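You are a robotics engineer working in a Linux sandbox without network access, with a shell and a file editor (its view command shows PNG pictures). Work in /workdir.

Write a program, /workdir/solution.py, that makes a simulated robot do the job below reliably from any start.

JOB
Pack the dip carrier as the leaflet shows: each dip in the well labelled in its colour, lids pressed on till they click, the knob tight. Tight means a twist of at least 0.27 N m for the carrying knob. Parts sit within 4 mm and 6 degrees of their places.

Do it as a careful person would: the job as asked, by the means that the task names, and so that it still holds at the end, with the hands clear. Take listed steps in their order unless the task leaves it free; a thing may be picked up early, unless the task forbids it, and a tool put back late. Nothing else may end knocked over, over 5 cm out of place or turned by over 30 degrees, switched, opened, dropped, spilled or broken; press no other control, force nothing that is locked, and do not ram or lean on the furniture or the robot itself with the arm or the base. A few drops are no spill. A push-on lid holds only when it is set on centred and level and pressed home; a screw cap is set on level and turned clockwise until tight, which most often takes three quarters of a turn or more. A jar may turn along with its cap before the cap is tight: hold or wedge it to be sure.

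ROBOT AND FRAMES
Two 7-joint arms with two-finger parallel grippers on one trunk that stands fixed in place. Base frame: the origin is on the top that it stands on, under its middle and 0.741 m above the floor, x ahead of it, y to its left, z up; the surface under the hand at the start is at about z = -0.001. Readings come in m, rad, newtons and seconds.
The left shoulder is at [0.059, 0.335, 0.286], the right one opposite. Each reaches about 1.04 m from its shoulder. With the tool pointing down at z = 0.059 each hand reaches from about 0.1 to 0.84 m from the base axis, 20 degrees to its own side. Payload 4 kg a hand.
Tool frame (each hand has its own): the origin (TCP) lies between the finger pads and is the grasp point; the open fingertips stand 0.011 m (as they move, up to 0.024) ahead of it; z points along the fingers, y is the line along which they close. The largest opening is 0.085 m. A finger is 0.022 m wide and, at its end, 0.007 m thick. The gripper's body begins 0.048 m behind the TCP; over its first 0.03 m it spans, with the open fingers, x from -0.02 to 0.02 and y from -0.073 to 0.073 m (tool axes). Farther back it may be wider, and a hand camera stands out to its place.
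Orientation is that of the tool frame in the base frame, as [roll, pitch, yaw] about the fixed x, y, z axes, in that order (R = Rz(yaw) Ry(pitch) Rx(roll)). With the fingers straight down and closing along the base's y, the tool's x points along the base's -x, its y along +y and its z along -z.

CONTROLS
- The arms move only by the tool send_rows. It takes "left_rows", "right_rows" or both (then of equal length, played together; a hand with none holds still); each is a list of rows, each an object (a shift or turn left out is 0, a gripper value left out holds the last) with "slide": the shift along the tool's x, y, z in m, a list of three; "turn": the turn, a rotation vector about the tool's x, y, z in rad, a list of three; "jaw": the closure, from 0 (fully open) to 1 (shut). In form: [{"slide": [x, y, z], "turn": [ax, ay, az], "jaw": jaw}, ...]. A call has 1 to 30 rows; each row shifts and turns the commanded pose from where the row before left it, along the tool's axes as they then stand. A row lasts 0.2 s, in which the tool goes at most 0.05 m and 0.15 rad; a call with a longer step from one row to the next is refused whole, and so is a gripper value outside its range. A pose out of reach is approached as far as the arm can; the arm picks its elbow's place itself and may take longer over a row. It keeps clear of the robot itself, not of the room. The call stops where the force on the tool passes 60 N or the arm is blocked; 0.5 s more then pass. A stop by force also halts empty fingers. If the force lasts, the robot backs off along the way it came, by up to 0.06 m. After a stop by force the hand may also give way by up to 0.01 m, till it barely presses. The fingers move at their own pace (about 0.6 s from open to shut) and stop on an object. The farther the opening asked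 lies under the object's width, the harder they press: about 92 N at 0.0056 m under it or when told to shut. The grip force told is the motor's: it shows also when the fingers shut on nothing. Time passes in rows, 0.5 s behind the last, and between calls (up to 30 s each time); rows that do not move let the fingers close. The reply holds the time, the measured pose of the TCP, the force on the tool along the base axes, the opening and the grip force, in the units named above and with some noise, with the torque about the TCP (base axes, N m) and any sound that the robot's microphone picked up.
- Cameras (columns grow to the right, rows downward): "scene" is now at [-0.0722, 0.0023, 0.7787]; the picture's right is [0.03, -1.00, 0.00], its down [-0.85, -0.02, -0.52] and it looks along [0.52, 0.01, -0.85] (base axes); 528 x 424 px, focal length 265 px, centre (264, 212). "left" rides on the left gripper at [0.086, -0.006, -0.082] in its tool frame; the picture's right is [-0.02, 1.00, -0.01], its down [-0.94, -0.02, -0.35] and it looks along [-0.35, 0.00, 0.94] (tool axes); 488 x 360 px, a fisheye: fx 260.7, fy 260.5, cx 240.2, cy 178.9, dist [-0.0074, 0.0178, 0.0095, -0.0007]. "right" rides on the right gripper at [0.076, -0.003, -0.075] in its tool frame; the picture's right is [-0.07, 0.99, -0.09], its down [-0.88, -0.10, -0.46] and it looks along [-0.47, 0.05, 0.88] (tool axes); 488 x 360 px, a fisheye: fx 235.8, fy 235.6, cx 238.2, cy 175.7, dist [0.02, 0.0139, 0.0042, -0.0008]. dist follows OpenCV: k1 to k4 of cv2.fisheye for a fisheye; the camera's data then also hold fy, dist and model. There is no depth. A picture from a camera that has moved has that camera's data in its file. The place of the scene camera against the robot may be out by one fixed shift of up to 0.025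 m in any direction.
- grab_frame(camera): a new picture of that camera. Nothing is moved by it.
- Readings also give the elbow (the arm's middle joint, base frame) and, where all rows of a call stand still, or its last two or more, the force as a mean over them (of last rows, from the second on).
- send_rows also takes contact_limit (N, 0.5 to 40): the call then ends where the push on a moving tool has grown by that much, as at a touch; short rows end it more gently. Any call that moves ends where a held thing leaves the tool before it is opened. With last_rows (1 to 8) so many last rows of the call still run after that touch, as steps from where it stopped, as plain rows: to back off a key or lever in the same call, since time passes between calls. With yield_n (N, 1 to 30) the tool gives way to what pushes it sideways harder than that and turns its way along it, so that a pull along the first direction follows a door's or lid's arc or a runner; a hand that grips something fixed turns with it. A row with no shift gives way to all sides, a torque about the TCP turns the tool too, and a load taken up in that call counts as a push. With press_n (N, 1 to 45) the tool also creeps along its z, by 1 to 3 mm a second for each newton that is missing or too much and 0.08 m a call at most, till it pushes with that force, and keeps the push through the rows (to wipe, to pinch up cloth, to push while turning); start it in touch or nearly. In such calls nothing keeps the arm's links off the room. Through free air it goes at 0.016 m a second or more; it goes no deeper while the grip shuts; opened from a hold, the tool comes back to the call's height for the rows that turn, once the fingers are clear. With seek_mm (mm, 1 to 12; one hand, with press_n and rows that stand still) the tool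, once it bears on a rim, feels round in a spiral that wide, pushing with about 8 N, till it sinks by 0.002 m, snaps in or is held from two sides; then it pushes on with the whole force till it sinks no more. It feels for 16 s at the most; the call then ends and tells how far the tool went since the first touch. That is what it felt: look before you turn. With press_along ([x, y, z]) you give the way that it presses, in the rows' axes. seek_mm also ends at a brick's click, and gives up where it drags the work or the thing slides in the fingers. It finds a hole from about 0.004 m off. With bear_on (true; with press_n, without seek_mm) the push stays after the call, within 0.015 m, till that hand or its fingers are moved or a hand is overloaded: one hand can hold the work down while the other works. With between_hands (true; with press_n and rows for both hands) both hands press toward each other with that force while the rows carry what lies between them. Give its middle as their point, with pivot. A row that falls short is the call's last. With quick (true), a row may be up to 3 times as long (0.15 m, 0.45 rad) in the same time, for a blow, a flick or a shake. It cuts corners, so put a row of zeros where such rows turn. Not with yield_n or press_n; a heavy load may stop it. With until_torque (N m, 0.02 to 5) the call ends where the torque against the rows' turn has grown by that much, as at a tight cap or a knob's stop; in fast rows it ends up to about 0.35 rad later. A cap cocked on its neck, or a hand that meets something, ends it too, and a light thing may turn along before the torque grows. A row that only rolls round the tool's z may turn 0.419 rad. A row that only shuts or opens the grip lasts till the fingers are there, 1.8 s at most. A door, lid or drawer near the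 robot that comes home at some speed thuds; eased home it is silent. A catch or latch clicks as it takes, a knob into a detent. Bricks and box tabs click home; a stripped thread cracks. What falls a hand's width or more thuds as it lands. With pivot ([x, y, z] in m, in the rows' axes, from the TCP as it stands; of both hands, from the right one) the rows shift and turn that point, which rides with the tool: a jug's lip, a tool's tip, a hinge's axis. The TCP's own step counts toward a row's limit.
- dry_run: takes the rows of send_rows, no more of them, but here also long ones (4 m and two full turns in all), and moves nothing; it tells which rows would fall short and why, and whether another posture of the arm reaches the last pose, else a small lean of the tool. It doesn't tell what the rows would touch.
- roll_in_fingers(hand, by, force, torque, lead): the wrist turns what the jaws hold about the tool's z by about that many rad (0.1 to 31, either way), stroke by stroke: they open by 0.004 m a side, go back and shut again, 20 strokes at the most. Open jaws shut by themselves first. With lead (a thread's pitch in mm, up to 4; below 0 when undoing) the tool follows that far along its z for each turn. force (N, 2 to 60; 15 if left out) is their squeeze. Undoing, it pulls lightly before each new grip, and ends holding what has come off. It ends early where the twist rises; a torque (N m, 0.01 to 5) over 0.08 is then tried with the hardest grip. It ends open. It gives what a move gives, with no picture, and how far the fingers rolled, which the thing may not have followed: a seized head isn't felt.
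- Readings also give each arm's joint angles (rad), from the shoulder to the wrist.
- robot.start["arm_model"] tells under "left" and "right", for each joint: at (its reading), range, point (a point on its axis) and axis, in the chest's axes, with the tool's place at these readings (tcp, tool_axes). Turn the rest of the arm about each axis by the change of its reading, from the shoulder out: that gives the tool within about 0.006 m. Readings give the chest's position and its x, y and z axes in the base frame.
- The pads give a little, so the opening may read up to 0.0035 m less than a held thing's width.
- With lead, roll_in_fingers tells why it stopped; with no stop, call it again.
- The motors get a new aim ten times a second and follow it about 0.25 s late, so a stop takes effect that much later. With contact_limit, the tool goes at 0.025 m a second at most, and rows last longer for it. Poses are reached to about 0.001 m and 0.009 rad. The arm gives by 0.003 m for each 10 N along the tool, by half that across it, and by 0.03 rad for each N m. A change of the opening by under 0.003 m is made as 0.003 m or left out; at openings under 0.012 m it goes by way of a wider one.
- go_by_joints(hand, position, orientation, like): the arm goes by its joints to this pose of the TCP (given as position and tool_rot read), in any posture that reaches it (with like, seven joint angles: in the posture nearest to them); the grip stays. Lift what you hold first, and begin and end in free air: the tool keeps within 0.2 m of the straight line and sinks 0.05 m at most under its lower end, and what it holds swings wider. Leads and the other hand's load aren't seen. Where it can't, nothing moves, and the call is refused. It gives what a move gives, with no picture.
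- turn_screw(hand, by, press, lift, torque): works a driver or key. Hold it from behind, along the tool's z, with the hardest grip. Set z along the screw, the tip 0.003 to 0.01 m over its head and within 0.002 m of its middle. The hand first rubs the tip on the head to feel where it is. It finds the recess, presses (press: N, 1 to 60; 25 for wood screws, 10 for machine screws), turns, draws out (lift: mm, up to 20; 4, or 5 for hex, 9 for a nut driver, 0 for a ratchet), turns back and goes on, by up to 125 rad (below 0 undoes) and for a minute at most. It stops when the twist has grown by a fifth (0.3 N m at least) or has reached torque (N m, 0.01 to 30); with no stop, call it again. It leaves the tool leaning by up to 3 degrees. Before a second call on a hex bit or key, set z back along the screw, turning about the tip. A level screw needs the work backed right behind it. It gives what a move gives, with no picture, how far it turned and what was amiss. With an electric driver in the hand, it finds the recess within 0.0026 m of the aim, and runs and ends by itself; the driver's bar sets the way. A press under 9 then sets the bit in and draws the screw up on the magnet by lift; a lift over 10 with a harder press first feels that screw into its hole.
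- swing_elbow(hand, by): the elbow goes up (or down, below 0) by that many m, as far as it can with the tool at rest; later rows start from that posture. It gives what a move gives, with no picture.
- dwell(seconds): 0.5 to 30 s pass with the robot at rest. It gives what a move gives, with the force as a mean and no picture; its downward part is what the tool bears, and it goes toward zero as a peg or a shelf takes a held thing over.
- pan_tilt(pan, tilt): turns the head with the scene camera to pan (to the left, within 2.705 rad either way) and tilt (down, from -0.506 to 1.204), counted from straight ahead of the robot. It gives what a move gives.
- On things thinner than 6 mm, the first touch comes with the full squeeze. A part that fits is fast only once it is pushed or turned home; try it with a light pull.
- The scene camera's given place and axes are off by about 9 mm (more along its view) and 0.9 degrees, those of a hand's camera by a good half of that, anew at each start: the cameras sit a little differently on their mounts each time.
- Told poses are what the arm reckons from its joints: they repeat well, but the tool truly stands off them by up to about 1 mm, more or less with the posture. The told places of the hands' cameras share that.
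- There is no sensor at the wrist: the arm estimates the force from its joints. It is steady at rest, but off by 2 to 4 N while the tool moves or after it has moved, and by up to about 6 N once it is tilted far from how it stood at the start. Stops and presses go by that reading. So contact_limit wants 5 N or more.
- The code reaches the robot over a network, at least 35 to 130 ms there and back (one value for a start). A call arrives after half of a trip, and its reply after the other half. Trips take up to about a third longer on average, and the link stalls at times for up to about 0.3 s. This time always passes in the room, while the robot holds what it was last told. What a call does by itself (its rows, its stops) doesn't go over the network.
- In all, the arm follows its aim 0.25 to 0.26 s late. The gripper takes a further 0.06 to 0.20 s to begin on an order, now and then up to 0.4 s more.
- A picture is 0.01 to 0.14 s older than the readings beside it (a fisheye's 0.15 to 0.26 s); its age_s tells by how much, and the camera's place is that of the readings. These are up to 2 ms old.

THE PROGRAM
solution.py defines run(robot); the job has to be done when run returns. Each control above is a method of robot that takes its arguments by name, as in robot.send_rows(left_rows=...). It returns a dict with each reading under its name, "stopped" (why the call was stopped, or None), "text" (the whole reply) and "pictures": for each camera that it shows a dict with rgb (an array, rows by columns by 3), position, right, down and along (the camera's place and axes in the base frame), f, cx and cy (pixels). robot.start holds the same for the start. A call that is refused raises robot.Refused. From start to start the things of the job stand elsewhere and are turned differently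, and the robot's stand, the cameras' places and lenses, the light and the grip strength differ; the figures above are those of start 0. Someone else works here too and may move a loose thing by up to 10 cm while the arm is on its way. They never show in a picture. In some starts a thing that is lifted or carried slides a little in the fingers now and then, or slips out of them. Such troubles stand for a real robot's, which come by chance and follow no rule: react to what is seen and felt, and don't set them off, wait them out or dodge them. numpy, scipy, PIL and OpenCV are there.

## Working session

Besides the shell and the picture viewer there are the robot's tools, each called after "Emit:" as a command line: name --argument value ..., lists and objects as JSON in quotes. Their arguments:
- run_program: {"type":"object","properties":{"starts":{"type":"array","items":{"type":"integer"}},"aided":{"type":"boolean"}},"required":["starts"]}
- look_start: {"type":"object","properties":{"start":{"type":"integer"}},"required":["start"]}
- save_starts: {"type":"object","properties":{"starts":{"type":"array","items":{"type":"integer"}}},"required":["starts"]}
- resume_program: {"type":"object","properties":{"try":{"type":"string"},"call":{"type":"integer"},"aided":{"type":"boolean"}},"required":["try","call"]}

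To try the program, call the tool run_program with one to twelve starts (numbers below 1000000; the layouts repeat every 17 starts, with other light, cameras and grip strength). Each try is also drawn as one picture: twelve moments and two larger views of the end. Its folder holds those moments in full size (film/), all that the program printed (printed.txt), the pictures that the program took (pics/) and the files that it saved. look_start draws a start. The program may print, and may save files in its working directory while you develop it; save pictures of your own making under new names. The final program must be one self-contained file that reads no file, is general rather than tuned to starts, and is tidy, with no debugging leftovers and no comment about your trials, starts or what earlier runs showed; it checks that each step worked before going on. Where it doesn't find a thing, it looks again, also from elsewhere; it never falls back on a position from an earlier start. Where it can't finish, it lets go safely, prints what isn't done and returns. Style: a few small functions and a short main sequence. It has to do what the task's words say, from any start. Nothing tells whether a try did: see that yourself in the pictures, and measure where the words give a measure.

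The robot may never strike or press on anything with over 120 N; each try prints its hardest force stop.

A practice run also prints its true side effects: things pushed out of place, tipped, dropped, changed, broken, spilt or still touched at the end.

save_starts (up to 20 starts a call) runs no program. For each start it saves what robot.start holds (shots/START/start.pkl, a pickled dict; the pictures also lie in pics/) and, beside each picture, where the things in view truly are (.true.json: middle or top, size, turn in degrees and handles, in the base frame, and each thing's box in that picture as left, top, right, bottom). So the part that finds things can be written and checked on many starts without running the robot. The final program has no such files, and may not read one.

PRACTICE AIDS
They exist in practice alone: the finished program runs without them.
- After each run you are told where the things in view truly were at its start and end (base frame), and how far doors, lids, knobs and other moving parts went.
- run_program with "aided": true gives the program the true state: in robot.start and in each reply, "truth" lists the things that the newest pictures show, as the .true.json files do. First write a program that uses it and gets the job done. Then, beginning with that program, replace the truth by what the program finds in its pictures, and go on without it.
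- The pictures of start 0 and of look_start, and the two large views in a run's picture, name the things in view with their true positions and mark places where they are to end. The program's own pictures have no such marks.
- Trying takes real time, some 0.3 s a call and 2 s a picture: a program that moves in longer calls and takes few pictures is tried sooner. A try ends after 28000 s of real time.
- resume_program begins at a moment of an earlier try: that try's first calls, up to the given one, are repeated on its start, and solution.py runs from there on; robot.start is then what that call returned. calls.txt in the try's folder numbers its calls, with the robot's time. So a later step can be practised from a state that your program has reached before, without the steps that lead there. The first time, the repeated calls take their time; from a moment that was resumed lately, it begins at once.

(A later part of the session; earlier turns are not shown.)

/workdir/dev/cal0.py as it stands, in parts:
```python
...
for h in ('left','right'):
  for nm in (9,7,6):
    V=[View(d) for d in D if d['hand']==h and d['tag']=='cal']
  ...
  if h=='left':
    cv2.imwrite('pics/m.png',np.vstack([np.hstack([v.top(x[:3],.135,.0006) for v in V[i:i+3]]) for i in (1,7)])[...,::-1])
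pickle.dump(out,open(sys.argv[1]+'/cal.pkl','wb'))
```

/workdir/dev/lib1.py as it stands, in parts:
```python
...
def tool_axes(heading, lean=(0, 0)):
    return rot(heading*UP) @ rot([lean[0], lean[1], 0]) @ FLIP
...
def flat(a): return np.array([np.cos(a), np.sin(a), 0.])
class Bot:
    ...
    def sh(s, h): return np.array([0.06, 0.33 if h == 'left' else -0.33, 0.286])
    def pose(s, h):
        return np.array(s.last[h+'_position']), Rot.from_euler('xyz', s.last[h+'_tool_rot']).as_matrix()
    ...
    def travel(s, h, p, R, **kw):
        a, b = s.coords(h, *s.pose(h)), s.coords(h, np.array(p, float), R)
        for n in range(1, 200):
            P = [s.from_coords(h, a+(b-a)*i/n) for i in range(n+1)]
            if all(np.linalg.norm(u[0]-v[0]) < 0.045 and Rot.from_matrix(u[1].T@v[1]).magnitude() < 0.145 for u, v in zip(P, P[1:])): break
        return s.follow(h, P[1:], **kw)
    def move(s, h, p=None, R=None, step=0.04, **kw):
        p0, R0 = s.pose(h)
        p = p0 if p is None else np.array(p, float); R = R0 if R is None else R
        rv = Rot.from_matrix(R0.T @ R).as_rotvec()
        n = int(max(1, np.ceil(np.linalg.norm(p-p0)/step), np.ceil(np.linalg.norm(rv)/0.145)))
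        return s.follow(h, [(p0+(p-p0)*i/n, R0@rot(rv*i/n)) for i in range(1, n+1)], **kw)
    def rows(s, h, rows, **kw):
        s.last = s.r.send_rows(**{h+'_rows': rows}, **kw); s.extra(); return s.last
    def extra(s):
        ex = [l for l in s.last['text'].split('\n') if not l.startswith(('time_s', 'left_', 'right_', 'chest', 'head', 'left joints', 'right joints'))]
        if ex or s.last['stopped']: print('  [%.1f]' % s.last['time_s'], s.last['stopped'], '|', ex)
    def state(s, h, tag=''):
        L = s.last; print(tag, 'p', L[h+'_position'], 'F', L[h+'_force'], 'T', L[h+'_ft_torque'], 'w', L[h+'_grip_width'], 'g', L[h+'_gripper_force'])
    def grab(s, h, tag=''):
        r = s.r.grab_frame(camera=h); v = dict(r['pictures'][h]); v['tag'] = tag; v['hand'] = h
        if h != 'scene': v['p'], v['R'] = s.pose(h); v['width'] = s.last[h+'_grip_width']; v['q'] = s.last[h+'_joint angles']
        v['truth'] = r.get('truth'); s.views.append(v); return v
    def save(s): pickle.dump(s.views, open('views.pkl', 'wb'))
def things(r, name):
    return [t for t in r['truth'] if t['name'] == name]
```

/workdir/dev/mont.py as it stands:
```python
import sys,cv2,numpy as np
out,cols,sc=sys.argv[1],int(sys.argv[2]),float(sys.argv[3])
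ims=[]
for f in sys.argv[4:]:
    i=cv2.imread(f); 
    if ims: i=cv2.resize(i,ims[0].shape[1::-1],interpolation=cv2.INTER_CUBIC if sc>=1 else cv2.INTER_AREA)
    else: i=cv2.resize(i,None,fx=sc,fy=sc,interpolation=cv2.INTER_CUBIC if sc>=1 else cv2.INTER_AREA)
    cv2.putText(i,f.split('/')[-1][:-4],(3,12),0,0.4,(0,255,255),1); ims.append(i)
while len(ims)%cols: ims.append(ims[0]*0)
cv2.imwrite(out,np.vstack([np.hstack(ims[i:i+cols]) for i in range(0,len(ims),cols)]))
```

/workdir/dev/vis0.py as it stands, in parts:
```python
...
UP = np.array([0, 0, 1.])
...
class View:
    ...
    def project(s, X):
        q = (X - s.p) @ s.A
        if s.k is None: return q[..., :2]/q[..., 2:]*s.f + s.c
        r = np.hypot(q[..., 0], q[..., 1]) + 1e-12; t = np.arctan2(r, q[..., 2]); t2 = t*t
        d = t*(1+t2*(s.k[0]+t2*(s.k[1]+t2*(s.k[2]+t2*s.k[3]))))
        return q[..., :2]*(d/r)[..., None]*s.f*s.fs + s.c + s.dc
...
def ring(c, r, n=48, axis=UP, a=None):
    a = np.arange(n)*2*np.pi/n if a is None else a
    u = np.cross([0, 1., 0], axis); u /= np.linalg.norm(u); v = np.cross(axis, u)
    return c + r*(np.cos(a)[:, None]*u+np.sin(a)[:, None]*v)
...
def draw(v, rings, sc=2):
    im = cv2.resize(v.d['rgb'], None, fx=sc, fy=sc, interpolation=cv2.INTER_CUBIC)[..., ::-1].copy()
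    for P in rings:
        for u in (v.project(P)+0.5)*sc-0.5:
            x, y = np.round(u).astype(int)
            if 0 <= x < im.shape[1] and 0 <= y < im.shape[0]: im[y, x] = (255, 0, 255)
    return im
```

View /workdir/pics/m.png

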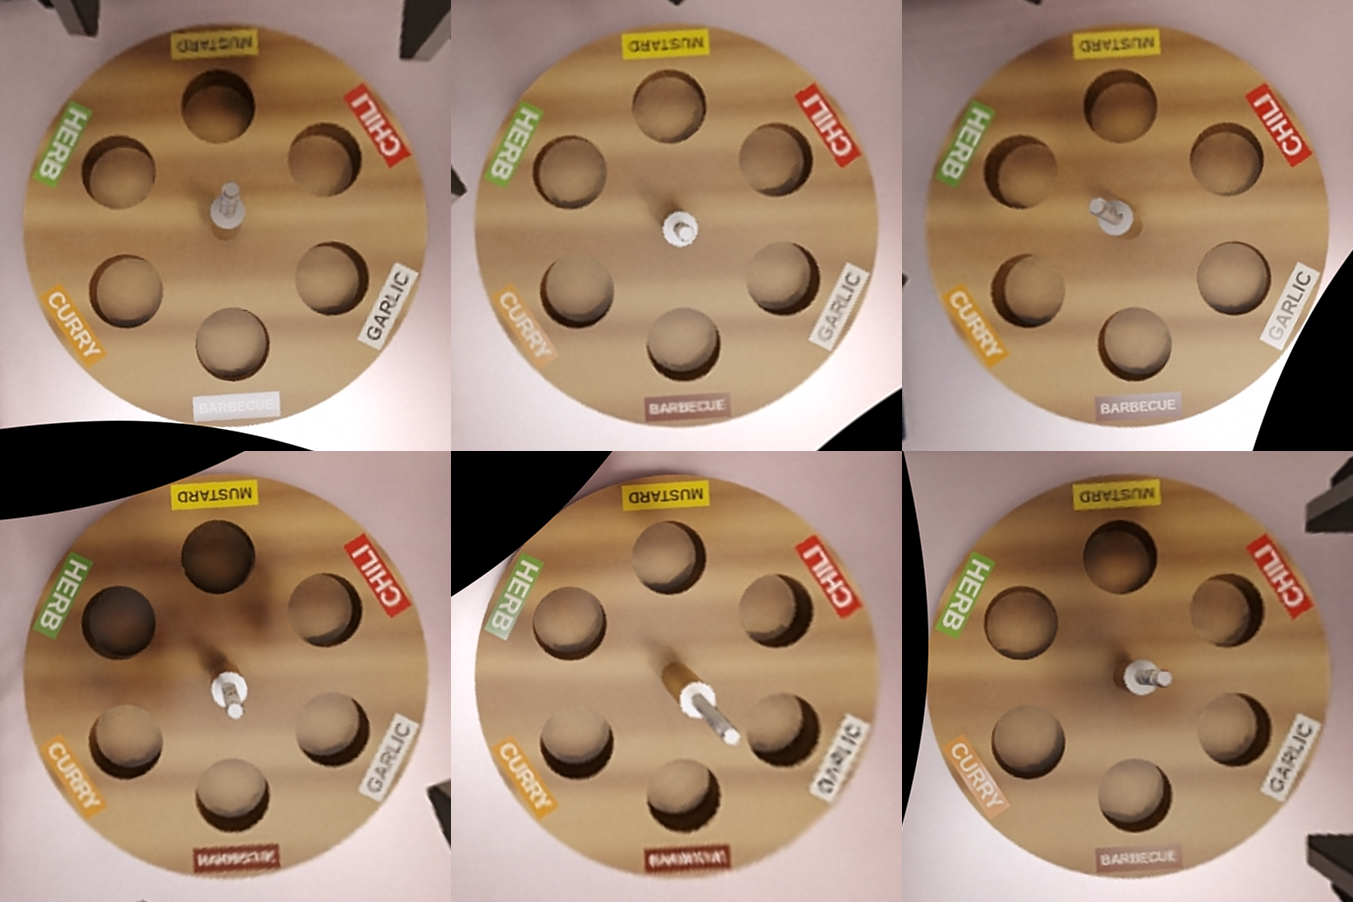

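```bash
cd /workdir; cat > dev/e3.py <<'E'
def J(w): return float(np.clip(1-w/0.085,0,1))
def run(robot):
    b = Bot(robot); S=robot.start
    C=things(S,'dip carrier')[0]; c = np.array(C['centre']); z0=C['foot_top_z'][0]; s=C['size'][0]/0.239; c[2]=z0+0.0185*s
    def park(h):
        a = 0.6 if h=='left' else -0.6
        b.travel(h, b.sh(h)*[1,1,0]+0.33*flat(a)+0.3*UP, tool_axes(a))
    for h in ('left','right'):
        b.move(h, b.pose(h)[0]*[1,1,0]+0.3*UP); park(h)
    for h in ('right','left'):
        az=b.az(h,c)
        for tw,lean,d in ((-2.4,(0,0),.2),(-2.4,(0,0),.11),(-1.6,(0,-.35),.13),(-0.8,(0,.3),.13),(0,(0,0),.11),(0.8,(0,-.35),.13),(1.6,(0,.3),.13),(2.4,(0,0),.11)):
            R=tool_axes(az+tw,lean)
            b.travel(h, c-d*R[:,2]-0.03*R[:,0], R, rest=2); b.grab(h,'cal')
        if h=='right': park(h)
    h='left'
    R=tool_axes(-1.57)
    b.travel(h,[0.425,0.365,0.12],R)
    b.travel(h,[0.22,0.1,0.12],R)
    for w in (0.085,0.055,0.0):
        b.move(h,[0.22,0.1,z0+0.032],R,jaw=J(w),rest=3); b.state(h,'free')
        b.move(h,[0.22,0.1,z0],R,step=0.002,contact_limit=6); b.state(h,'touch %.3f'%w)
        for i in range(3):
            b.rows(h,[dict(slide=[0,0,-0.001]),{},{},{}]); b.state(h,'  back')
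    b.move(h,[0.22,0.1,0.12],R,jaw=0)
    for name,ang in (('herb',150),('curry',210)):
        P=things(S,name+' dip')[0]; p=np.array(P['centre']); p[2]=P['foot_top_z'][1]
        R=tool_axes(2.2) if name=='herb' else tool_axes(0.8)
        b.travel(h,p+0.08*UP,R,jaw=0); b.move(h,p+0.045*UP,R,rest=2); b.grab(h,'pot')
        b.move(h,p+0.008*UP,R,jaw=J(0.062),step=0.01,rest=2); b.grab(h,'pot'); b.state(h,'at')
        for w in ((0.050,0.0465,0.043) if name=='herb' else (0.045,)):
            b.rows(h,[dict(jaw=J(w)),{},{}]); b.state(h,'grip %.4f'%w)
        b.move(h,p+0.09*UP,R,step=0.02,rest=2); b.state(h,'lift'); v=b.grab(h,'held'); print(things(v,name+' dip'))
        a=np.radians(C['yaw']+ang); q=c+0.07*s*flat(a); R=tool_axes(a+np.pi/2 if name=='herb' else a-np.pi/2)
        b.travel(h,q+0.115*UP,R,step=0.02) if 0 else b.travel(h,q+0.115*UP,R)
        b.move(h,q+0.05*UP,R,step=0.02,rest=2); v=b.grab(h,'over'); print(things(v,name+' dip')); b.state(h,'over')
        b.move(h,q+0.015*UP,R,step=0.002,contact_limit=6); b.state(h,'seat'); v=b.grab(h,'seat'); print(things(v,name+' dip'))
        b.rows(h,[dict(jaw=J(0.062))]); b.move(h,q+0.07*UP,R,rest=2); v=b.grab(h,'placed'); print(things(v,name+' dip'),q)
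        b.move(h,q+0.115*UP,R)
    park(h)
    b.save()
E
cat dev/lib1.py dev/e3.py > solution.py
```

```text
(no output)
```

Emit:
run_program --starts '[1]' --aided true

```text
start 1: the program ran to its end; ended at 150 s after 92 calls; force stops 0; side effects: none; picture: runs/007_start1/film.png
truly, at the start (base frame, m): dip carrier middle [0.413, 0.116, 0.029], turned -109.0 degrees; barbecue dip middle [0.536, 0.465, 0.02], turned -132.0 degrees; garlic dip middle [0.328, 0.47, 0.02], turned -82.0 degrees; chili dip middle [0.344, 0.298, 0.02], turned 71.0 degrees; mustard dip middle [0.398, 0.274, 0.02], turned -147.0 degrees; herb dip middle [0.349, 0.386, 0.02], turned -165.0 degrees; curry dip middle [0.436, 0.438, 0.02], turned 149.0 degrees; keeper disc middle [0.53, 0.317, 0.01], turned 170.0 degrees; dip lid middle [0.293, -0.093, 0.008], turned 78.0 degrees; dip lid middle [0.494, -0.26, 0.008], turned 22.0 degrees; dip lid middle [0.298, -0.222, 0.008], turned -157.0 degrees; dip lid middle [0.403, -0.082, 0.008], turned -137.0 degrees; dip lid middle [0.414, -0.18, 0.008], turned 122.0 degrees; dip lid middle [0.363, -0.249, 0.008], turned 21.0 degrees; carrying knob middle [0.484, -0.187, 0.022], turned -102.0 degrees; dip leaflet middle [0.663, 0.066, 0.126], turned -95.0 degrees
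truly, at the end (base frame, m): dip carrier middle [0.413, 0.116, 0.029], turned -109.0 degrees; barbecue dip middle [0.536, 0.465, 0.02], turned -132.0 degrees; garlic dip middle [0.328, 0.47, 0.02], turned -82.0 degrees; chili dip middle [0.344, 0.298, 0.02], turned 71.0 degrees; mustard dip middle [0.398, 0.274, 0.02], turned -147.0 degrees; herb dip middle [0.464, 0.16, 0.016], turned -160.0 degrees; curry dip middle [0.4, 0.183, 0.016], turned 114.0 degrees; keeper disc middle [0.53, 0.317, 0.01], turned 170.0 degrees; dip lid middle [0.293, -0.093, 0.008], turned 78.0 degrees; dip lid middle [0.494, -0.26, 0.008], turned 22.0 degrees; dip lid middle [0.298, -0.222, 0.008], turned -157.0 degrees; dip lid middle [0.403, -0.082, 0.008], turned -137.0 degrees; dip lid middle [0.414, -0.18, 0.008], turned 122.0 degrees; dip lid middle [0.363, -0.249, 0.008], turned 21.0 degrees; carrying knob middle [0.484, -0.187, 0.022], turned -102.0 degrees; dip pot board middle [0.448, 0.361, -0.002], turned -95.0 degrees
 16.3
[{'name': 'herb dip', 'centre': [0.349, 0.386, 0.101], 'size': [0.047, 0.047, 0.034], 'yaw': -165.0, 'tilt': 0, 'foot_top_z': [0.084, 0.118]}]
[{'name': 'herb dip', 'centre': [0.463, 0.159, 0.035], 'size': [0.047, 0.047, 0.034], 'yaw': -160.0, 'tilt': 0, 'foot_top_z': [0.018, 0.052]}]
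over p [0.463, 0.1589, 0.061] F [-0.4, -0.4, -1.8] T [-0.13, -0.11, 0.02] w 0.046 g 16.0
  [123.1] stopped in row 12 (left hand): the force on the tool changed by as much as was asked; the commanded pose now lies on the row's line, as far along as the tool got | ["stopped in row 12 (left hand): the force on the tool changed by as much as was asked; the commanded pose now lies on the row's line, as far along as the tool got"]
seat p [0.4643, 0.1596, 0.0419] F [-0.4, 0.5, 1.6] T [0.01, -0.14, -0.05] w 0.046 g 16.3
[{'name': 'herb dip', 'centre': [0.464, 0.16, 0.016], 'size': [0.047, 0.047, 0.034], 'yaw': -160.0, 'tilt': 0, 'foot_top_z': [-0.001, 0.033]}]
[{'name': 'herb dip', 'centre': [0.464, 0.16, 0.016], 'size': [0.047, 0.047, 0.034], 'yaw': -160.0, 'tilt': 0, 'foot_top_z': [-0.001, 0.033]}] [0.4638 0.1602 0.0108]
at p [0.4356, 0.4378, 0.045] F [-0.9, -0.6, 0.2] T [0.0, -0.26, 0.04] w 0.0624 g 0.0
grip 0.0450 p [0.4357, 0.4379, 0.0452] F [-1.4, -0.5, 0.5] T [0.02, -0.29, 0.07] w 0.0464 g 2.9
lift p [0.4365, 0.4381, 0.1271] F [-1.8, -0.5, -1.5] T [0.11, -0.26, 0.07] w 0.0464 g 3.1
[{'name': 'curry dip', 'centre': [0.437, 0.438, 0.102], 'size': [0.047, 0.047, 0.034], 'yaw': 148.0, 'tilt': 0, 'foot_top_z': [0.085, 0.119]}]
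[{'name': 'curry dip', 'centre': [0.401, 0.182, 0.035], 'size': [0.047, 0.047, 0.034], 'yaw': 114.0, 'tilt': 0, 'foot_top_z': [0.018, 0.052]}]
over p [0.4004, 0.1819, 0.0607] F [-1.7, -0.4, 0.8] T [-0.01, -0.43, 0.02] w 0.0464 g 2.9
  [143.8] stopped in row 14 (left hand): the force on the tool changed by as much as was asked; the commanded pose now lies on the row's line, as far along as the tool got | ["stopped in row 14 (left hand): the force on the tool changed by as much as was asked; the commanded pose now lies on the row's line, as far along as the tool got"]
seat p [0.4002, 0.1819, 0.0411] F [-0.7, -0.7, 0.9] T [-0.04, -0.28, 0.06] w 0.0464 g 2.6
[{'name': 'curry dip', 'centre': [0.4, 0.182, 0.017], 'size': [0.047, 0.047, 0.034], 'yaw': 114.0, 'tilt': 0, 'foot_top_z': [0.0, 0.034]}]
[{'name': 'curry dip', 'centre': [0.4, 0.183, 0.016], 'size': [0.047, 0.047, 0.034], 'yaw': 114.0, 'tilt': 0, 'foot_top_z': [-0.001, 0.033]}] [0.4001 0.1821 0.0108]
```

```bash
cd /workdir; R=$(ls -d runs/*|tail -1); echo $R; head -32 $R/printed.txt; python3 dev/cal0.py $R 2>/dev/null | cut -c1-170 | sed -n '4p;7p'; python3 dev/mont.py pics/m.png 3 1 $(ls $R/pics/*.png | tail -n 6); tail -1 $R/calls.txt
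```

```text
runs/007_start1
SHORT right 0.003972813220401837 0.011575487402421989 [0.4108 0.1459 0.2108] [1.033, 0.756, 0.213, 1.065, -0.145, 1.344, -2.344]
SHORT left 0.0020976176963403022 0.0073470358278243265 [0.425 0.365 0.12 ] [-0.293, 0.429, -0.251, 2.039, 0.155, 0.695, 1.518]
free p [0.2202, 0.0997, 0.0247] F [-0.8, 0.2, 1.0] T [-0.02, -0.38, -0.12] w 0.0852 g 0.1
  [78.3] stopped in row 12 (left hand): the force on the tool changed by as much as was asked; the commanded pose now lies on the row's line, as far along as the tool got | ["stopped in row 12 (left hand): the force on the tool changed by as much as was asked; the commanded pose now lies on the row's line, as far along as the tool got"]
touch 0.085 p [0.2197, 0.1001, 0.0043] F [0.6, -0.4, 2.2] T [0.12, 0.04, -0.05] w 0.0852 g 0.3
  back p [0.2197, 0.1, 0.0051] F [0.1, -0.4, 1.3] T [0.07, -0.06, -0.13] w 0.0852 g 0.2
  back p [0.2197, 0.1001, 0.006] F [0.6, -0.4, 0.8] T [0.06, -0.1, -0.06] w 0.0852 g 0.0
  back p [0.2198, 0.1001, 0.0071] F [0.9, -0.6, 0.9] T [0.05, 0.0, -0.04] w 0.0852 g 0.0
free p [0.2202, 0.0995, 0.0249] F [-2.1, -0.2, -0.7] T [0.07, -0.49, -0.13] w 0.0552 g 0.1
  [86.1] stopped in row 7 (left hand): the force on the tool changed by as much as was asked; the commanded pose now lies on the row's line, as far along as the tool got | ["stopped in row 7 (left hand): the force on the tool changed by as much as was asked; the commanded pose now lies on the row's line, as far along as the tool got"]
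touch 0.055 p [0.2201, 0.099, 0.0131] F [-1.0, -0.4, 1.7] T [-0.04, -0.36, -0.02] w 0.0552 g 0.0
  back p [0.2202, 0.099, 0.0145] F [-1.0, -0.7, 0.4] T [-0.09, -0.39, -0.02] w 0.0552 g 0.0
  back p [0.2201, 0.099, 0.0151] F [-0.7, -0.2, -0.3] T [-0.05, -0.36, -0.1] w 0.0552 g 0.0
  back p [0.22, 0.0992, 0.0162] F [-0.3, -0.3, -0.9] T [-0.07, -0.26, -0.01] w 0.0552 g 0.0
free p [0.2204, 0.1006, 0.0253] F [-1.0, -0.6, -0.9] T [0.07, -0.35, 0.2] w 0.0 g 56.8
  [93.6] stopped in row 6 (left hand): the force on the tool changed by as much as was asked; the commanded pose now lies on the row's line, as far along as the tool got | ["stopped in row 6 (left hand): the force on the tool changed by as much as was asked; the commanded pose now lies on the row's line, as far along as the tool got"]
touch 0.000 p [0.2206, 0.1003, 0.0174] F [-0.6, -1.2, 0.4] T [0.18, -0.25, -0.07] w 0.0 g 56.8
  back p [0.2207, 0.1002, 0.0183] F [-0.4, -1.2, -0.3] T [0.2, -0.16, 0.07] w 0.0 g 56.7
  back p [0.2205, 0.1003, 0.019] F [-0.6, -0.9, -0.3] T [0.16, -0.22, -0.04] w 0.0 g 56.8
  back p [0.2206, 0.0997, 0.02] F [-0.3, -1.3, -0.5] T [0.27, -0.15, -0.12] w 0.0 g 56.9
at p [0.3482, 0.3853, 0.0452] F [-1.0, -1.2, 1.5] T [0.05, -0.35, -0.05] w 0.0624 g 0.1
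grip 0.0500 p [0.3483, 0.3853, 0.0453] F [-1.0, -1.2, 1.5] T [0.05, -0.35, -0.05] w 0.0504 g 0.0
grip 0.0465 p [0.3483, 0.3853, 0.0453] F [-1.0, -1.1, 1.5] T [0.08, -0.35, -0.02] w 0.0468 g 0.9
grip 0.0430 p [0.3483, 0.3853, 0.0456] F [-1.1, -1.2, 2.5] T [0.08, -0.35, -0.02] w 0.046 g 15.9
lift p [0.3493, 0.386, 0.1271] F [-0.9, -1.4, 0.6] T [0.25, -0.28, -0.02] w 0.046 g 16.3
[{'name': 'herb dip', 'centre': [0.349, 0.386, 0.101], 'size': [0.047, 0.047, 0.034], 'yaw': -165.0, 'tilt': 0, 'foot_top_z': [0.084, 0.118]}]
[{'name': 'herb dip', 'centre': [0.463, 0.159, 0.035], 'size': [0.047, 0.047, 0.034], 'yaw': -160.0, 'tilt': 0, 'foot_top_z': [0.018, 0.052]}]
over p [0.463, 0.1589, 0.061] F [-0.4, -0.4, -1.8] T [-0.13, -0.11, 0.02] w 0.046 g 16.0
  [123.1] stopped in row 12 (left hand): the force on the tool changed by as much as was asked; the commanded pose now lies on the row's line, as far along as the tool got | ["stopped in row 12 (left hand): the force on the tool changed by as much as was asked; the commanded pose now lies on the row's line, as far along as the tool got"]
seat p [0.4643, 0.1596, 0.0419] F [-0.4, 0.5, 1.6] T [0.01, -0.14, -0.05] w 0.046 g 16.3
[{'name': 'herb dip', 'centre': [0.464, 0.16, 0.016], 'size': [0.047, 0.047, 0.034], 'yaw': -160.0, 'tilt': 0, 'foot_top_z': [-0.001, 0.033]}]
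[{'name': 'herb dip', 'centre': [0.464, 0.16, 0.016], 'size': [0.047, 0.047, 0.034], 'yaw': -160.0, 'tilt': 0, 'foot_top_z': [-0.001, 0.033]}] [0.4638 0.1602 0.0108]
left [ 0.4128  0.1158  0.0114 -1.3904  0.1145  0.0675  0.0208] -79.7 [ 0.0105  0.0031  0.0018 -0.0038 -0.0143  0.0128] [0.15 0.13 0.15 0.14 0.21 0.16 0.16 0.21]
92 150.2 s send_rows
```

View /workdir/pics/m.png

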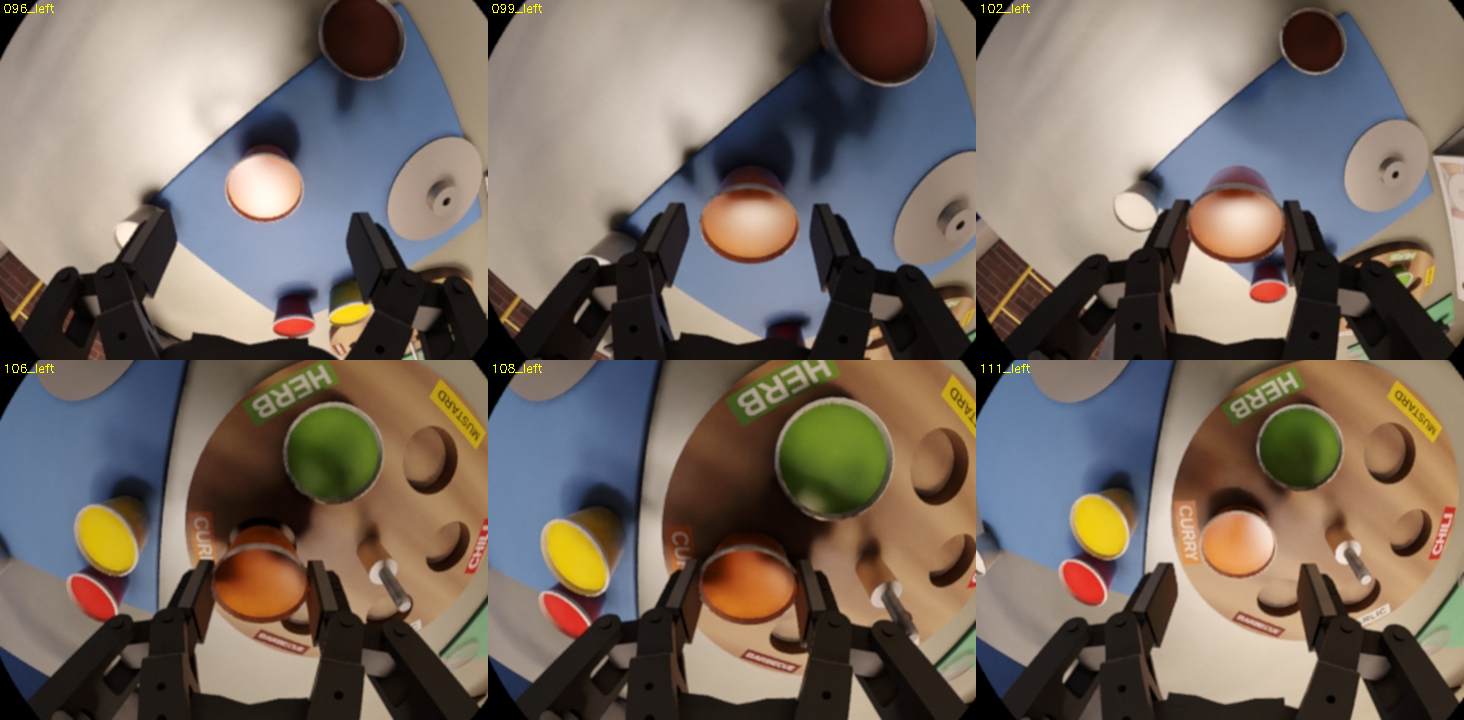

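```bash
cd /workdir; python3 - <<'E'
s=open('dev/lib1.py').read()
s=s.replace("print('  [%.1f]' % s.last['time_s'], s.last['stopped'], '|', ex)","print('  [%.1f]' % s.last['time_s'], [e.replace('the force on the tool changed by as much as was asked; the commanded pose now lies on the row\\'s line, as far along as the tool got','TOUCH') for e in ex])")
s+='''
def J(w): return float(np.clip(1-w/0.085,0,1))
def near(v, name, p):
    T = things(v, name)
    if not T: return None
    t = min(T, key=lambda t: np.linalg.norm(np.array(t['centre'])[:2]-p[:2])); return name, t['centre'], t['tilt'], t['yaw'], t['foot_top_z']
'''
open('dev/lib1.py','w').write(s)
E
cat > dev/e4.py <<'E'
def run(robot):
    b = Bot(robot); h='right'
    c=np.array([0.4128,0.1158,0.0114]); 
    for name,k,lid,off in (('herb',2,[0.414,-0.18],0),('curry',3,[0.403,-0.082],0.002)):
        p=np.array(lid+[0.0255]); R=tool_axes(-1.3)
        b.travel(h,p+0.09*UP,R,jaw=0); b.move(h,p+0.04*UP,R,rest=2); b.grab(h,'lid')
        b.move(h,p,R,jaw=J(0.066),step=0.01,rest=2); b.move(h,p,R,rest=1); b.state(h,'at')
        for w in (0.0495,):
            b.rows(h,[dict(jaw=J(w)),{},{}]); b.state(h,'grip %.4f'%w)
        b.move(h,p+0.09*UP,R,step=0.02,rest=2); v=b.grab(h,'held'); print(near(v,'dip lid',p))
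        a=-1.3904+k*np.pi/3; q=c+0.0675*flat(a); q[2]=0.033; R=tool_axes(a-np.pi/2); q=q+off*R[:,0]
        b.travel(h,q+0.09*UP,R)
        b.move(h,q+0.032*UP,R,step=0.02,rest=1);b.move(h,q+0.03*UP,R,rest=2); v=b.grab(h,'over'); print(near(v,'dip lid',q),near(v,name+' dip',q)); b.state(h,'over')
        b.move(h,q+0.005*UP,R,step=0.001,contact_limit=6); b.state(h,'seat'); v=b.grab(h,'seat'); print(near(v,'dip lid',q),near(v,name+' dip',q))
        if name=='herb':
            for i in range(6):
                b.rows(h,[dict(slide=[0,0,0.0015]),{},{}]); b.state(h,'  push')
            v=b.grab(h,'seat'); print(near(v,'dip lid',q),near(v,name+' dip',q)); b.rows(h,[dict(slide=[0,0,-0.005])])
        b.rows(h,[dict(jaw=J(0.066))]); b.move(h,q+0.055*UP,R,rest=2); v=b.grab(h,'placed'); print(near(v,'dip lid',q),near(v,name+' dip',q))
        q=q-off*R[:,0]
        b.rows(h,[dict(jaw=J(0.015))])
        b.move(h,q+0.036*UP,R); b.move(h,q+0.015*UP,R,step=0.002,contact_limit=6); b.state(h,'touch')
        for i in range(9):
            b.rows(h,[dict(slide=[0,0,0.0015]),{},{}]); b.state(h,'  push')
        b.move(h,q+0.055*UP,R); b.rows(h,[dict(jaw=0),{}]); v=b.grab(h,'pressed'); print(near(v,'dip lid',q),near(v,name+' dip',q))
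        b.move(h,q+0.09*UP,R)
    b.save()
E
cat dev/lib1.py dev/e4.py > solution.py
```

```text
(no output)
```

Emit:
resume_program --try "007_start1" --call 92 --aided true

```text
start 1: the program ran to its end; ended at 243 s after 74 calls; force stops 0; side effects: none; picture: runs/008_start1/film.png
truly, at the start (base frame, m): dip carrier middle [0.413, 0.116, 0.029], turned -109.0 degrees; barbecue dip middle [0.536, 0.465, 0.02], turned -132.0 degrees; garlic dip middle [0.328, 0.47, 0.02], turned -82.0 degrees; chili dip middle [0.344, 0.298, 0.02], turned 71.0 degrees; mustard dip middle [0.398, 0.274, 0.02], turned -147.0 degrees; herb dip middle [0.349, 0.386, 0.02], turned -165.0 degrees; curry dip middle [0.436, 0.438, 0.02], turned 149.0 degrees; keeper disc middle [0.53, 0.317, 0.01], turned 170.0 degrees; dip lid middle [0.293, -0.093, 0.008], turned 78.0 degrees; dip lid middle [0.494, -0.26, 0.008], turned 22.0 degrees; dip lid middle [0.298, -0.222, 0.008], turned -157.0 degrees; dip lid middle [0.403, -0.082, 0.008], turned -137.0 degrees; dip lid middle [0.414, -0.18, 0.008], turned 122.0 degrees; dip lid middle [0.363, -0.249, 0.008], turned 21.0 degrees; carrying knob middle [0.484, -0.187, 0.022], turned -102.0 degrees; dip leaflet middle [0.663, 0.066, 0.126], turned -95.0 degrees
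truly, at the end (base frame, m): dip carrier middle [0.413, 0.116, 0.029], turned -109.0 degrees; barbecue dip middle [0.536, 0.465, 0.02], turned -132.0 degrees; garlic dip middle [0.328, 0.47, 0.02], turned -82.0 degrees; chili dip middle [0.344, 0.298, 0.02], turned 71.0 degrees; mustard dip middle [0.398, 0.274, 0.02], turned -147.0 degrees; herb dip middle [0.464, 0.161, 0.016], turned -160.0 degrees; curry dip middle [0.4, 0.181, 0.016], turned 114.0 degrees; keeper disc middle [0.53, 0.317, 0.01], turned 170.0 degrees; dip lid middle [0.293, -0.093, 0.008], turned 78.0 degrees; dip lid middle [0.494, -0.26, 0.008], turned 22.0 degrees; dip lid middle [0.298, -0.222, 0.008], turned -157.0 degrees; dip lid middle [0.4, 0.181, 0.032], turned -70.0 degrees; dip lid middle [0.464, 0.161, 0.032], turned 147.0 degrees; dip lid middle [0.363, -0.249, 0.008], turned 21.0 degrees; carrying knob middle [0.484, -0.187, 0.022], turned -102.0 degrees; dip pot board middle [0.448, 0.361, -0.002], turned -95.0 degrees
04, 0.06] F [-3.5, -3.6, 15.2] T [-0.26, 0.25, 0.0] w 0.0149 g 2.4
  push p [0.4648, 0.1605, 0.0599] F [-3.9, -4.0, 16.7] T [-0.28, 0.25, 0.01] w 0.0151 g 2.9
SHORT right 0.013803312198539268 0.0020438271760280405 [0.4643 0.1595 0.088 ] [0.773, 1.002, -0.253, 1.026, 0.236, 1.143, -1.876]
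('dip lid', [0.464, 0.161, 0.032], 0, 147.0, [0.027, 0.037]) ('herb dip', [0.464, 0.161, 0.016], 0, -160.0, [-0.001, 0.033])
at p [0.4026, -0.0815, 0.0259] F [-0.1, 0.0, -0.3] T [-0.11, 0.0, -0.09] w 0.066 g 0.2
grip 0.0495 p [0.4025, -0.0816, 0.0257] F [0.0, 0.0, -0.3] T [-0.1, -0.01, -0.08] w 0.0524 g 13.5
('dip lid', [0.404, -0.082, 0.098], 1, -138.0, [0.093, 0.103])
('dip lid', [0.403, 0.183, 0.045], 0, -53.0, [0.04, 0.05]) ('curry dip', [0.401, 0.183, 0.016], 0, 114.0, [-0.001, 0.033])
over p [0.4029, 0.1824, 0.0636] F [-1.9, -1.0, -1.0] T [0.09, -0.11, -0.1] w 0.0524 g 12.5
  [221.1] ['stopped in row 14 (right hand): TOUCH']
seat p [0.4027, 0.1834, 0.053] F [-0.2, -0.2, 0.3] T [0.02, 0.05, 0.08] w 0.0524 g 13.1
('dip lid', [0.403, 0.184, 0.035], 7, -53.0, [0.026, 0.044]) ('curry dip', [0.401, 0.183, 0.016], 0, 114.0, [-0.001, 0.033])
('dip lid', [0.401, 0.183, 0.033], 0, -70.0, [0.028, 0.038]) ('curry dip', [0.401, 0.183, 0.016], 0, 114.0, [-0.001, 0.033])
  [228.3] ['heard: snap', 'stopped in row 8 (right hand): TOUCH']
touch p [0.4005, 0.1831, 0.0608] F [-1.2, -0.8, -0.3] T [0.05, 0.04, -0.02] w 0.0144 g 0.1
  push p [0.4006, 0.1833, 0.0604] F [-1.2, -0.5, 0.8] T [0.02, -0.04, -0.03] w 0.0144 g 0.0
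  push p [0.4004, 0.1831, 0.0604] F [-1.4, -1.2, 2.4] T [0.0, 0.05, -0.07] w 0.0149 g 0.5
  push p [0.4005, 0.1832, 0.0604] F [-1.6, -1.7, 3.9] T [-0.02, 0.07, -0.06] w 0.0149 g 0.1
  push p [0.4004, 0.1832, 0.0603] F [-1.3, -1.3, 6.4] T [-0.02, 0.09, -0.07] w 0.0149 g 0.1
  push p [0.4006, 0.1833, 0.0602] F [-1.7, -1.7, 8.2] T [-0.02, 0.1, -0.07] w 0.0149 g 0.7
  push p [0.4006, 0.1835, 0.0601] F [-2.2, -2.8, 10.9] T [-0.04, 0.13, -0.07] w 0.0149 g 0.2
  push p [0.4006, 0.1836, 0.0601] F [-2.6, -3.3, 12.4] T [-0.06, 0.13, -0.07] w 0.0149 g 0.7
  push p [0.4008, 0.1838, 0.0597] F [-3.2, -4.4, 15.5] T [-0.1, 0.16, -0.08] w 0.0149 g 1.1
  push p [0.4008, 0.1841, 0.0596] F [-3.6, -4.8, 17.1] T [-0.13, 0.18, -0.06] w 0.0149 g 1.1
SHORT right 0.012198741328640144 0.0021231682135000487 [0.4007 0.1822 0.088 ] [0.764, 0.991, -0.49, 1.126, 0.45, 1.126, -1.075]
('dip lid', [0.4, 0.181, 0.032], 0, -70.0, [0.027, 0.037]) ('curry dip', [0.4, 0.181, 0.016], 0, 114.0, [-0.001, 0.033])
```

```bash
cd /workdir; R=$(ls -d runs/*|tail -1); echo $R; head -36 $R/printed.txt; python3 dev/mont.py pics/m.png 3 1 $(ls $R/pics/*.png | tail -n 6); tail -1 $R/calls.txt
```

```text
runs/008_start1
at p [0.4144, -0.18, 0.0255] F [-0.3, 0.0, -0.1] T [-0.08, 0.1, -0.04] w 0.066 g 0.1
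grip 0.0495 p [0.4144, -0.18, 0.0255] F [-0.2, 0.0, 0.1] T [-0.07, 0.11, -0.05] w 0.0524 g 18.1
('dip lid', [0.414, -0.179, 0.098], 1, 122.0, [0.093, 0.103])
('dip lid', [0.464, 0.16, 0.045], 0, 147.0, [0.04, 0.05]) ('herb dip', [0.464, 0.16, 0.016], 0, -160.0, [-0.001, 0.033])
over p [0.4645, 0.1597, 0.0631] F [0.3, -0.2, 0.0] T [0.04, 0.15, -0.03] w 0.0524 g 18.8
  [171.8] ['stopped in row 18 (right hand): TOUCH']
seat p [0.4646, 0.1599, 0.0506] F [-0.4, -0.8, 0.8] T [0.05, 0.13, -0.03] w 0.0524 g 18.8
('dip lid', [0.464, 0.16, 0.033], 0, 147.0, [0.028, 0.038]) ('herb dip', [0.464, 0.16, 0.016], 0, -160.0, [-0.001, 0.033])
  push p [0.4647, 0.1598, 0.0505] F [-1.2, -0.7, 2.3] T [0.09, 0.12, -0.04] w 0.0524 g 19.1
  push p [0.4648, 0.1601, 0.0504] F [-1.5, -1.8, 4.1] T [0.06, 0.14, -0.02] w 0.0524 g 19.3
  push p [0.4648, 0.1601, 0.0504] F [-0.9, -0.9, 4.9] T [0.06, 0.14, -0.03] w 0.0524 g 18.4
  push p [0.4649, 0.1602, 0.0503] F [-1.5, -1.8, 7.8] T [0.04, 0.16, -0.03] w 0.0524 g 18.9
  push p [0.4651, 0.1604, 0.0502] F [-1.9, -2.1, 9.2] T [0.01, 0.17, -0.01] w 0.0524 g 19.9
  [179.2] ['heard: snap']
  push p [0.465, 0.1607, 0.0492] F [-2.6, -3.5, 10.7] T [0.03, 0.22, -0.01] w 0.0524 g 19.4
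('dip lid', [0.465, 0.161, 0.032], 0, 147.0, [0.027, 0.036]) ('herb dip', [0.465, 0.161, 0.016], 0, -160.0, [-0.001, 0.033])
SHORT right 0.002659664411425907 0.0022343340780833125 [0.4643 0.1595 0.088 ] [0.768, 0.991, -0.267, 1.012, 0.244, 1.168, -1.88]
('dip lid', [0.465, 0.161, 0.032], 0, 147.0, [0.027, 0.037]) ('herb dip', [0.465, 0.161, 0.016], 0, -160.0, [-0.001, 0.033])
  [187.6] ['stopped in row 9 (right hand): TOUCH']
touch p [0.4648, 0.1596, 0.0604] F [-0.5, 0.0, -0.6] T [-0.17, 0.13, 0.0] w 0.0149 g 0.0
  push p [0.4648, 0.1597, 0.0603] F [-0.9, -0.5, 1.3] T [-0.17, 0.15, -0.01] w 0.0149 g 0.3
  push p [0.4647, 0.1597, 0.0602] F [-0.2, -0.2, 2.4] T [-0.17, 0.12, 0.0] w 0.0149 g 0.1
  push p [0.4648, 0.1598, 0.0602] F [-1.7, -1.5, 4.3] T [-0.19, 0.17, 0.0] w 0.0149 g 0.2
  push p [0.4647, 0.1599, 0.0601] F [-1.3, -1.7, 6.7] T [-0.21, 0.16, 0.0] w 0.0149 g 0.4
  push p [0.4647, 0.1601, 0.06] F [-1.5, -2.1, 8.2] T [-0.23, 0.19, 0.01] w 0.0149 g 0.6
  push p [0.4646, 0.1603, 0.0601] F [-2.4, -3.3, 11.1] T [-0.24, 0.19, 0.0] w 0.0149 g 1.3
  push p [0.4646, 0.1604, 0.06] F [-2.8, -3.8, 12.6] T [-0.28, 0.23, 0.0] w 0.0149 g 1.7
  push p [0.4647, 0.1604, 0.06] F [-3.5, -3.6, 15.2] T [-0.26, 0.25, 0.0] w 0.0149 g 2.4
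  push p [0.4648, 0.1605, 0.0599] F [-3.9, -4.0, 16.7] T [-0.28, 0.25, 0.01] w 0.0151 g 2.9
SHORT right 0.013803312198539268 0.0020438271760280405 [0.4643 0.1595 0.088 ] [0.773, 1.002, -0.253, 1.026, 0.236, 1.143, -1.876]
('dip lid', [0.464, 0.161, 0.032], 0, 147.0, [0.027, 0.037]) ('herb dip', [0.464, 0.161, 0.016], 0, -160.0, [-0.001, 0.033])
at p [0.4026, -0.0815, 0.0259] F [-0.1, 0.0, -0.3] T [-0.11, 0.0, -0.09] w 0.066 g 0.2
grip 0.0495 p [0.4025, -0.0816, 0.0257] F [0.0, 0.0, -0.3] T [-0.1, -0.01, -0.08] w 0.0524 g 13.5
('dip lid', [0.404, -0.082, 0.098], 1, -138.0, [0.093, 0.103])
('dip lid', [0.403, 0.183, 0.045], 0, -53.0, [0.04, 0.05]) ('curry dip', [0.401, 0.183, 0.016], 0, 114.0, [-0.001, 0.033])
over p [0.4029, 0.1824, 0.0636] F [-1.9, -1.0, -1.0] T [0.09, -0.11, -0.1] w 0.0524 g 12.5
166 242.8 s send_rows
```

View /workdir/pics/m.png

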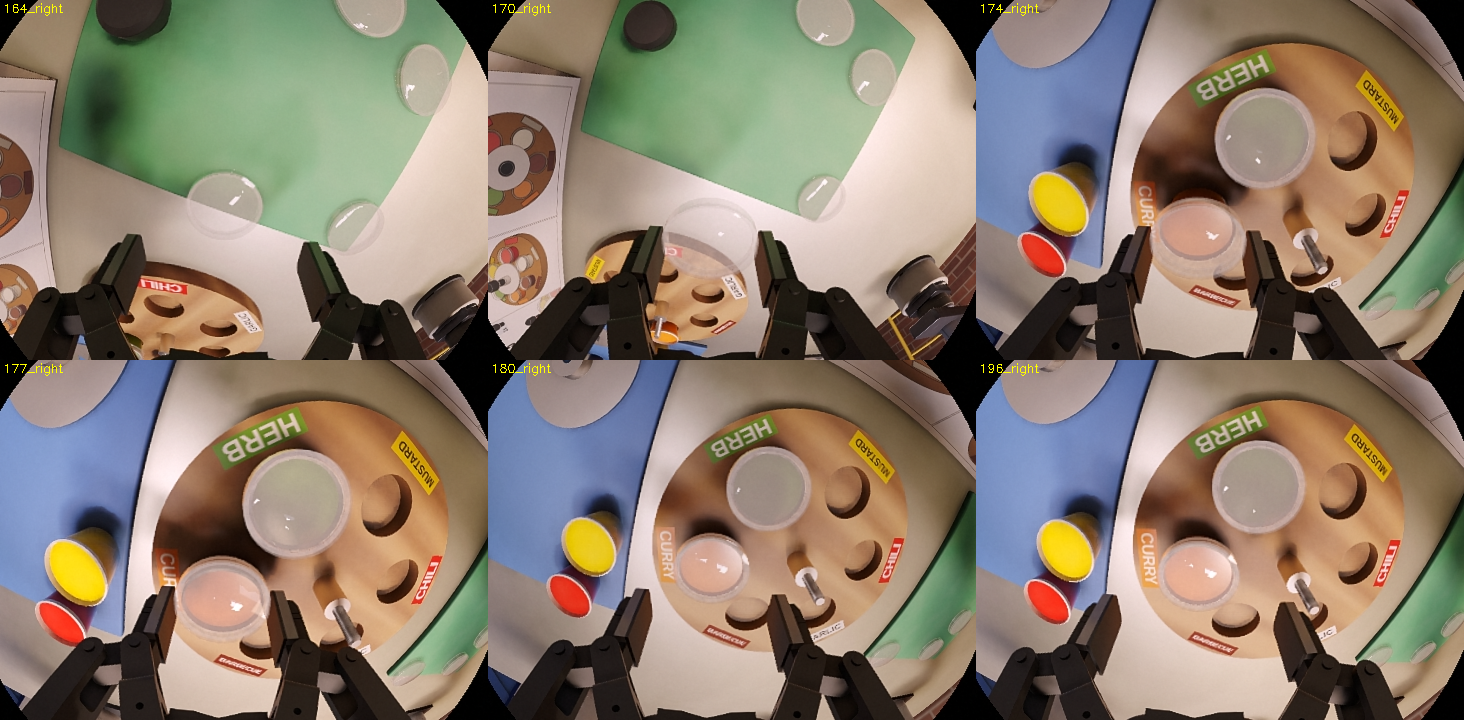

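```bash
cd /workdir; python3 dev/cal0.py runs/007_start1 2>&1 | cut -c1-170 | tail -4; cat > dev/geo.py <<'E'
import sys,json; sys.path.insert(0,'dev')
from vis0 import *
cal=pickle.load(open('runs/007_start1/cal.pkl','rb'))
def load(f):
    d=json.load(open(f+'.json')); d['rgb']=cv2.imread(f+'.png')[...,::-1].copy()
    return View(d,cal[f.split('_')[-1]][7:])
s=0.0675/0.07
def crop(v,c,prof,half=60,sc=4):
    rings=[ring(c+z*s*UP,r*s,int(20+r*1500)) for r,z in prof]
    im=draw(v,rings,sc); u=(v.project(c+np.mean([z for r,z in prof])*UP)*sc).astype(int)
    im=cv2.copyMakeBorder(im,400,400,400,400,0); u+=400
    return cv2.resize(im[u[1]-half*sc:u[1]+half*sc,u[0]-half*sc:u[0]+half*sc],(480,480))
P='runs/003_start1/pics/'
disc=[(.054,.004),(.0125,.004),(.0125,.0157),(.005,.0157)]
knob=[(.0105,0),(.0187,.02),(.0187,.035),(.015,.039)]
post=[(.0095,.019),(.0095,.0455),(.004,.0753)]
ims=[crop(load(P+'023_left'),np.array([.53,.317,.003]),disc,80,3),crop(load(P+'028_left'),np.array([.53,.317,.003]),disc,48,5),
crop(load(P+'032_right'),np.array([.484,-.187,.003]),knob,40,6),crop(load(P+'034_right'),np.array([.484,-.187,.003]),knob,40,6),
crop(load(P+'020_left'),np.array([.4128,.1158,-.007]),post,40,6),crop(load('runs/008_start1/pics/177_right'),np.array([.4128,.1158,-.007]),post,60,4)]
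cv2.imwrite('pics/m.png',np.vstack([np.hstack(ims[:3]),np.hstack(ims[3:])]))
E
python3 dev/geo.py
```

```text
    return _nx.concatenate(arrs, 0, dtype=dtype, casting=casting)
           ~~~~~~~~~~~~~~~^^^^^^^^^^^^^^^^^^^^^^^^^^^^^^^^^^^^^^^
ValueError: all the input array dimensions except for the concatenation axis must match exactly, but along dimension 1, the array at index 0 has size 1353 and the array aTraceback (most recent call last):
  File "/workdir/dev/geo.py", line 3, in <module>
    cal=pickle.load(open('runs/007_start1/cal.pkl','rb'))
                    ~~~~^^^^^^^^^^^^^^^^^^^^^^^^^^^^^^^^
FileNotFoundError: [Errno 2] No such file or directory: 'runs/007_start1/cal.pkl'
```

```bash
cd /workdir; sed -i "s/for i in (1,7)/for i in (1,4)/; s/for nm in (9,7,6)/for nm in (6,)/" dev/cal0.py; python3 dev/cal0.py runs/007_start1 2>/dev/null | cut -c1-170 | tail -4; python3 dev/geo.py
```

```text
{'name': 'dip carrier', 'centre': [0.413, 0.116, 0.029], 'size': [0.23, 0.23, 0.072], 'yaw': -109.0, 'tilt': 0, 'foot_top_z': [-0.007, 0.066]}
left [ 0.4128  0.1158  0.0114 -1.3904  0.1145  0.0675  0.0208] -79.7 [ 0.0105  0.0031  0.0018 -0.0038 -0.0143  0.0128] [0.15 0.13 0.15 0.14 0.21 0.16 0.16 0.21]
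right [ 0.413   0.1157  0.0121 -1.3685  0.1149  0.0678  0.021 ] -78.4 [ 0.0039  0.0016 -0.0016  0.0049  0.0076 -0.0015] [0.11 0.21 0.12 0.17 0.12 0.16 0.27 0.21]
```

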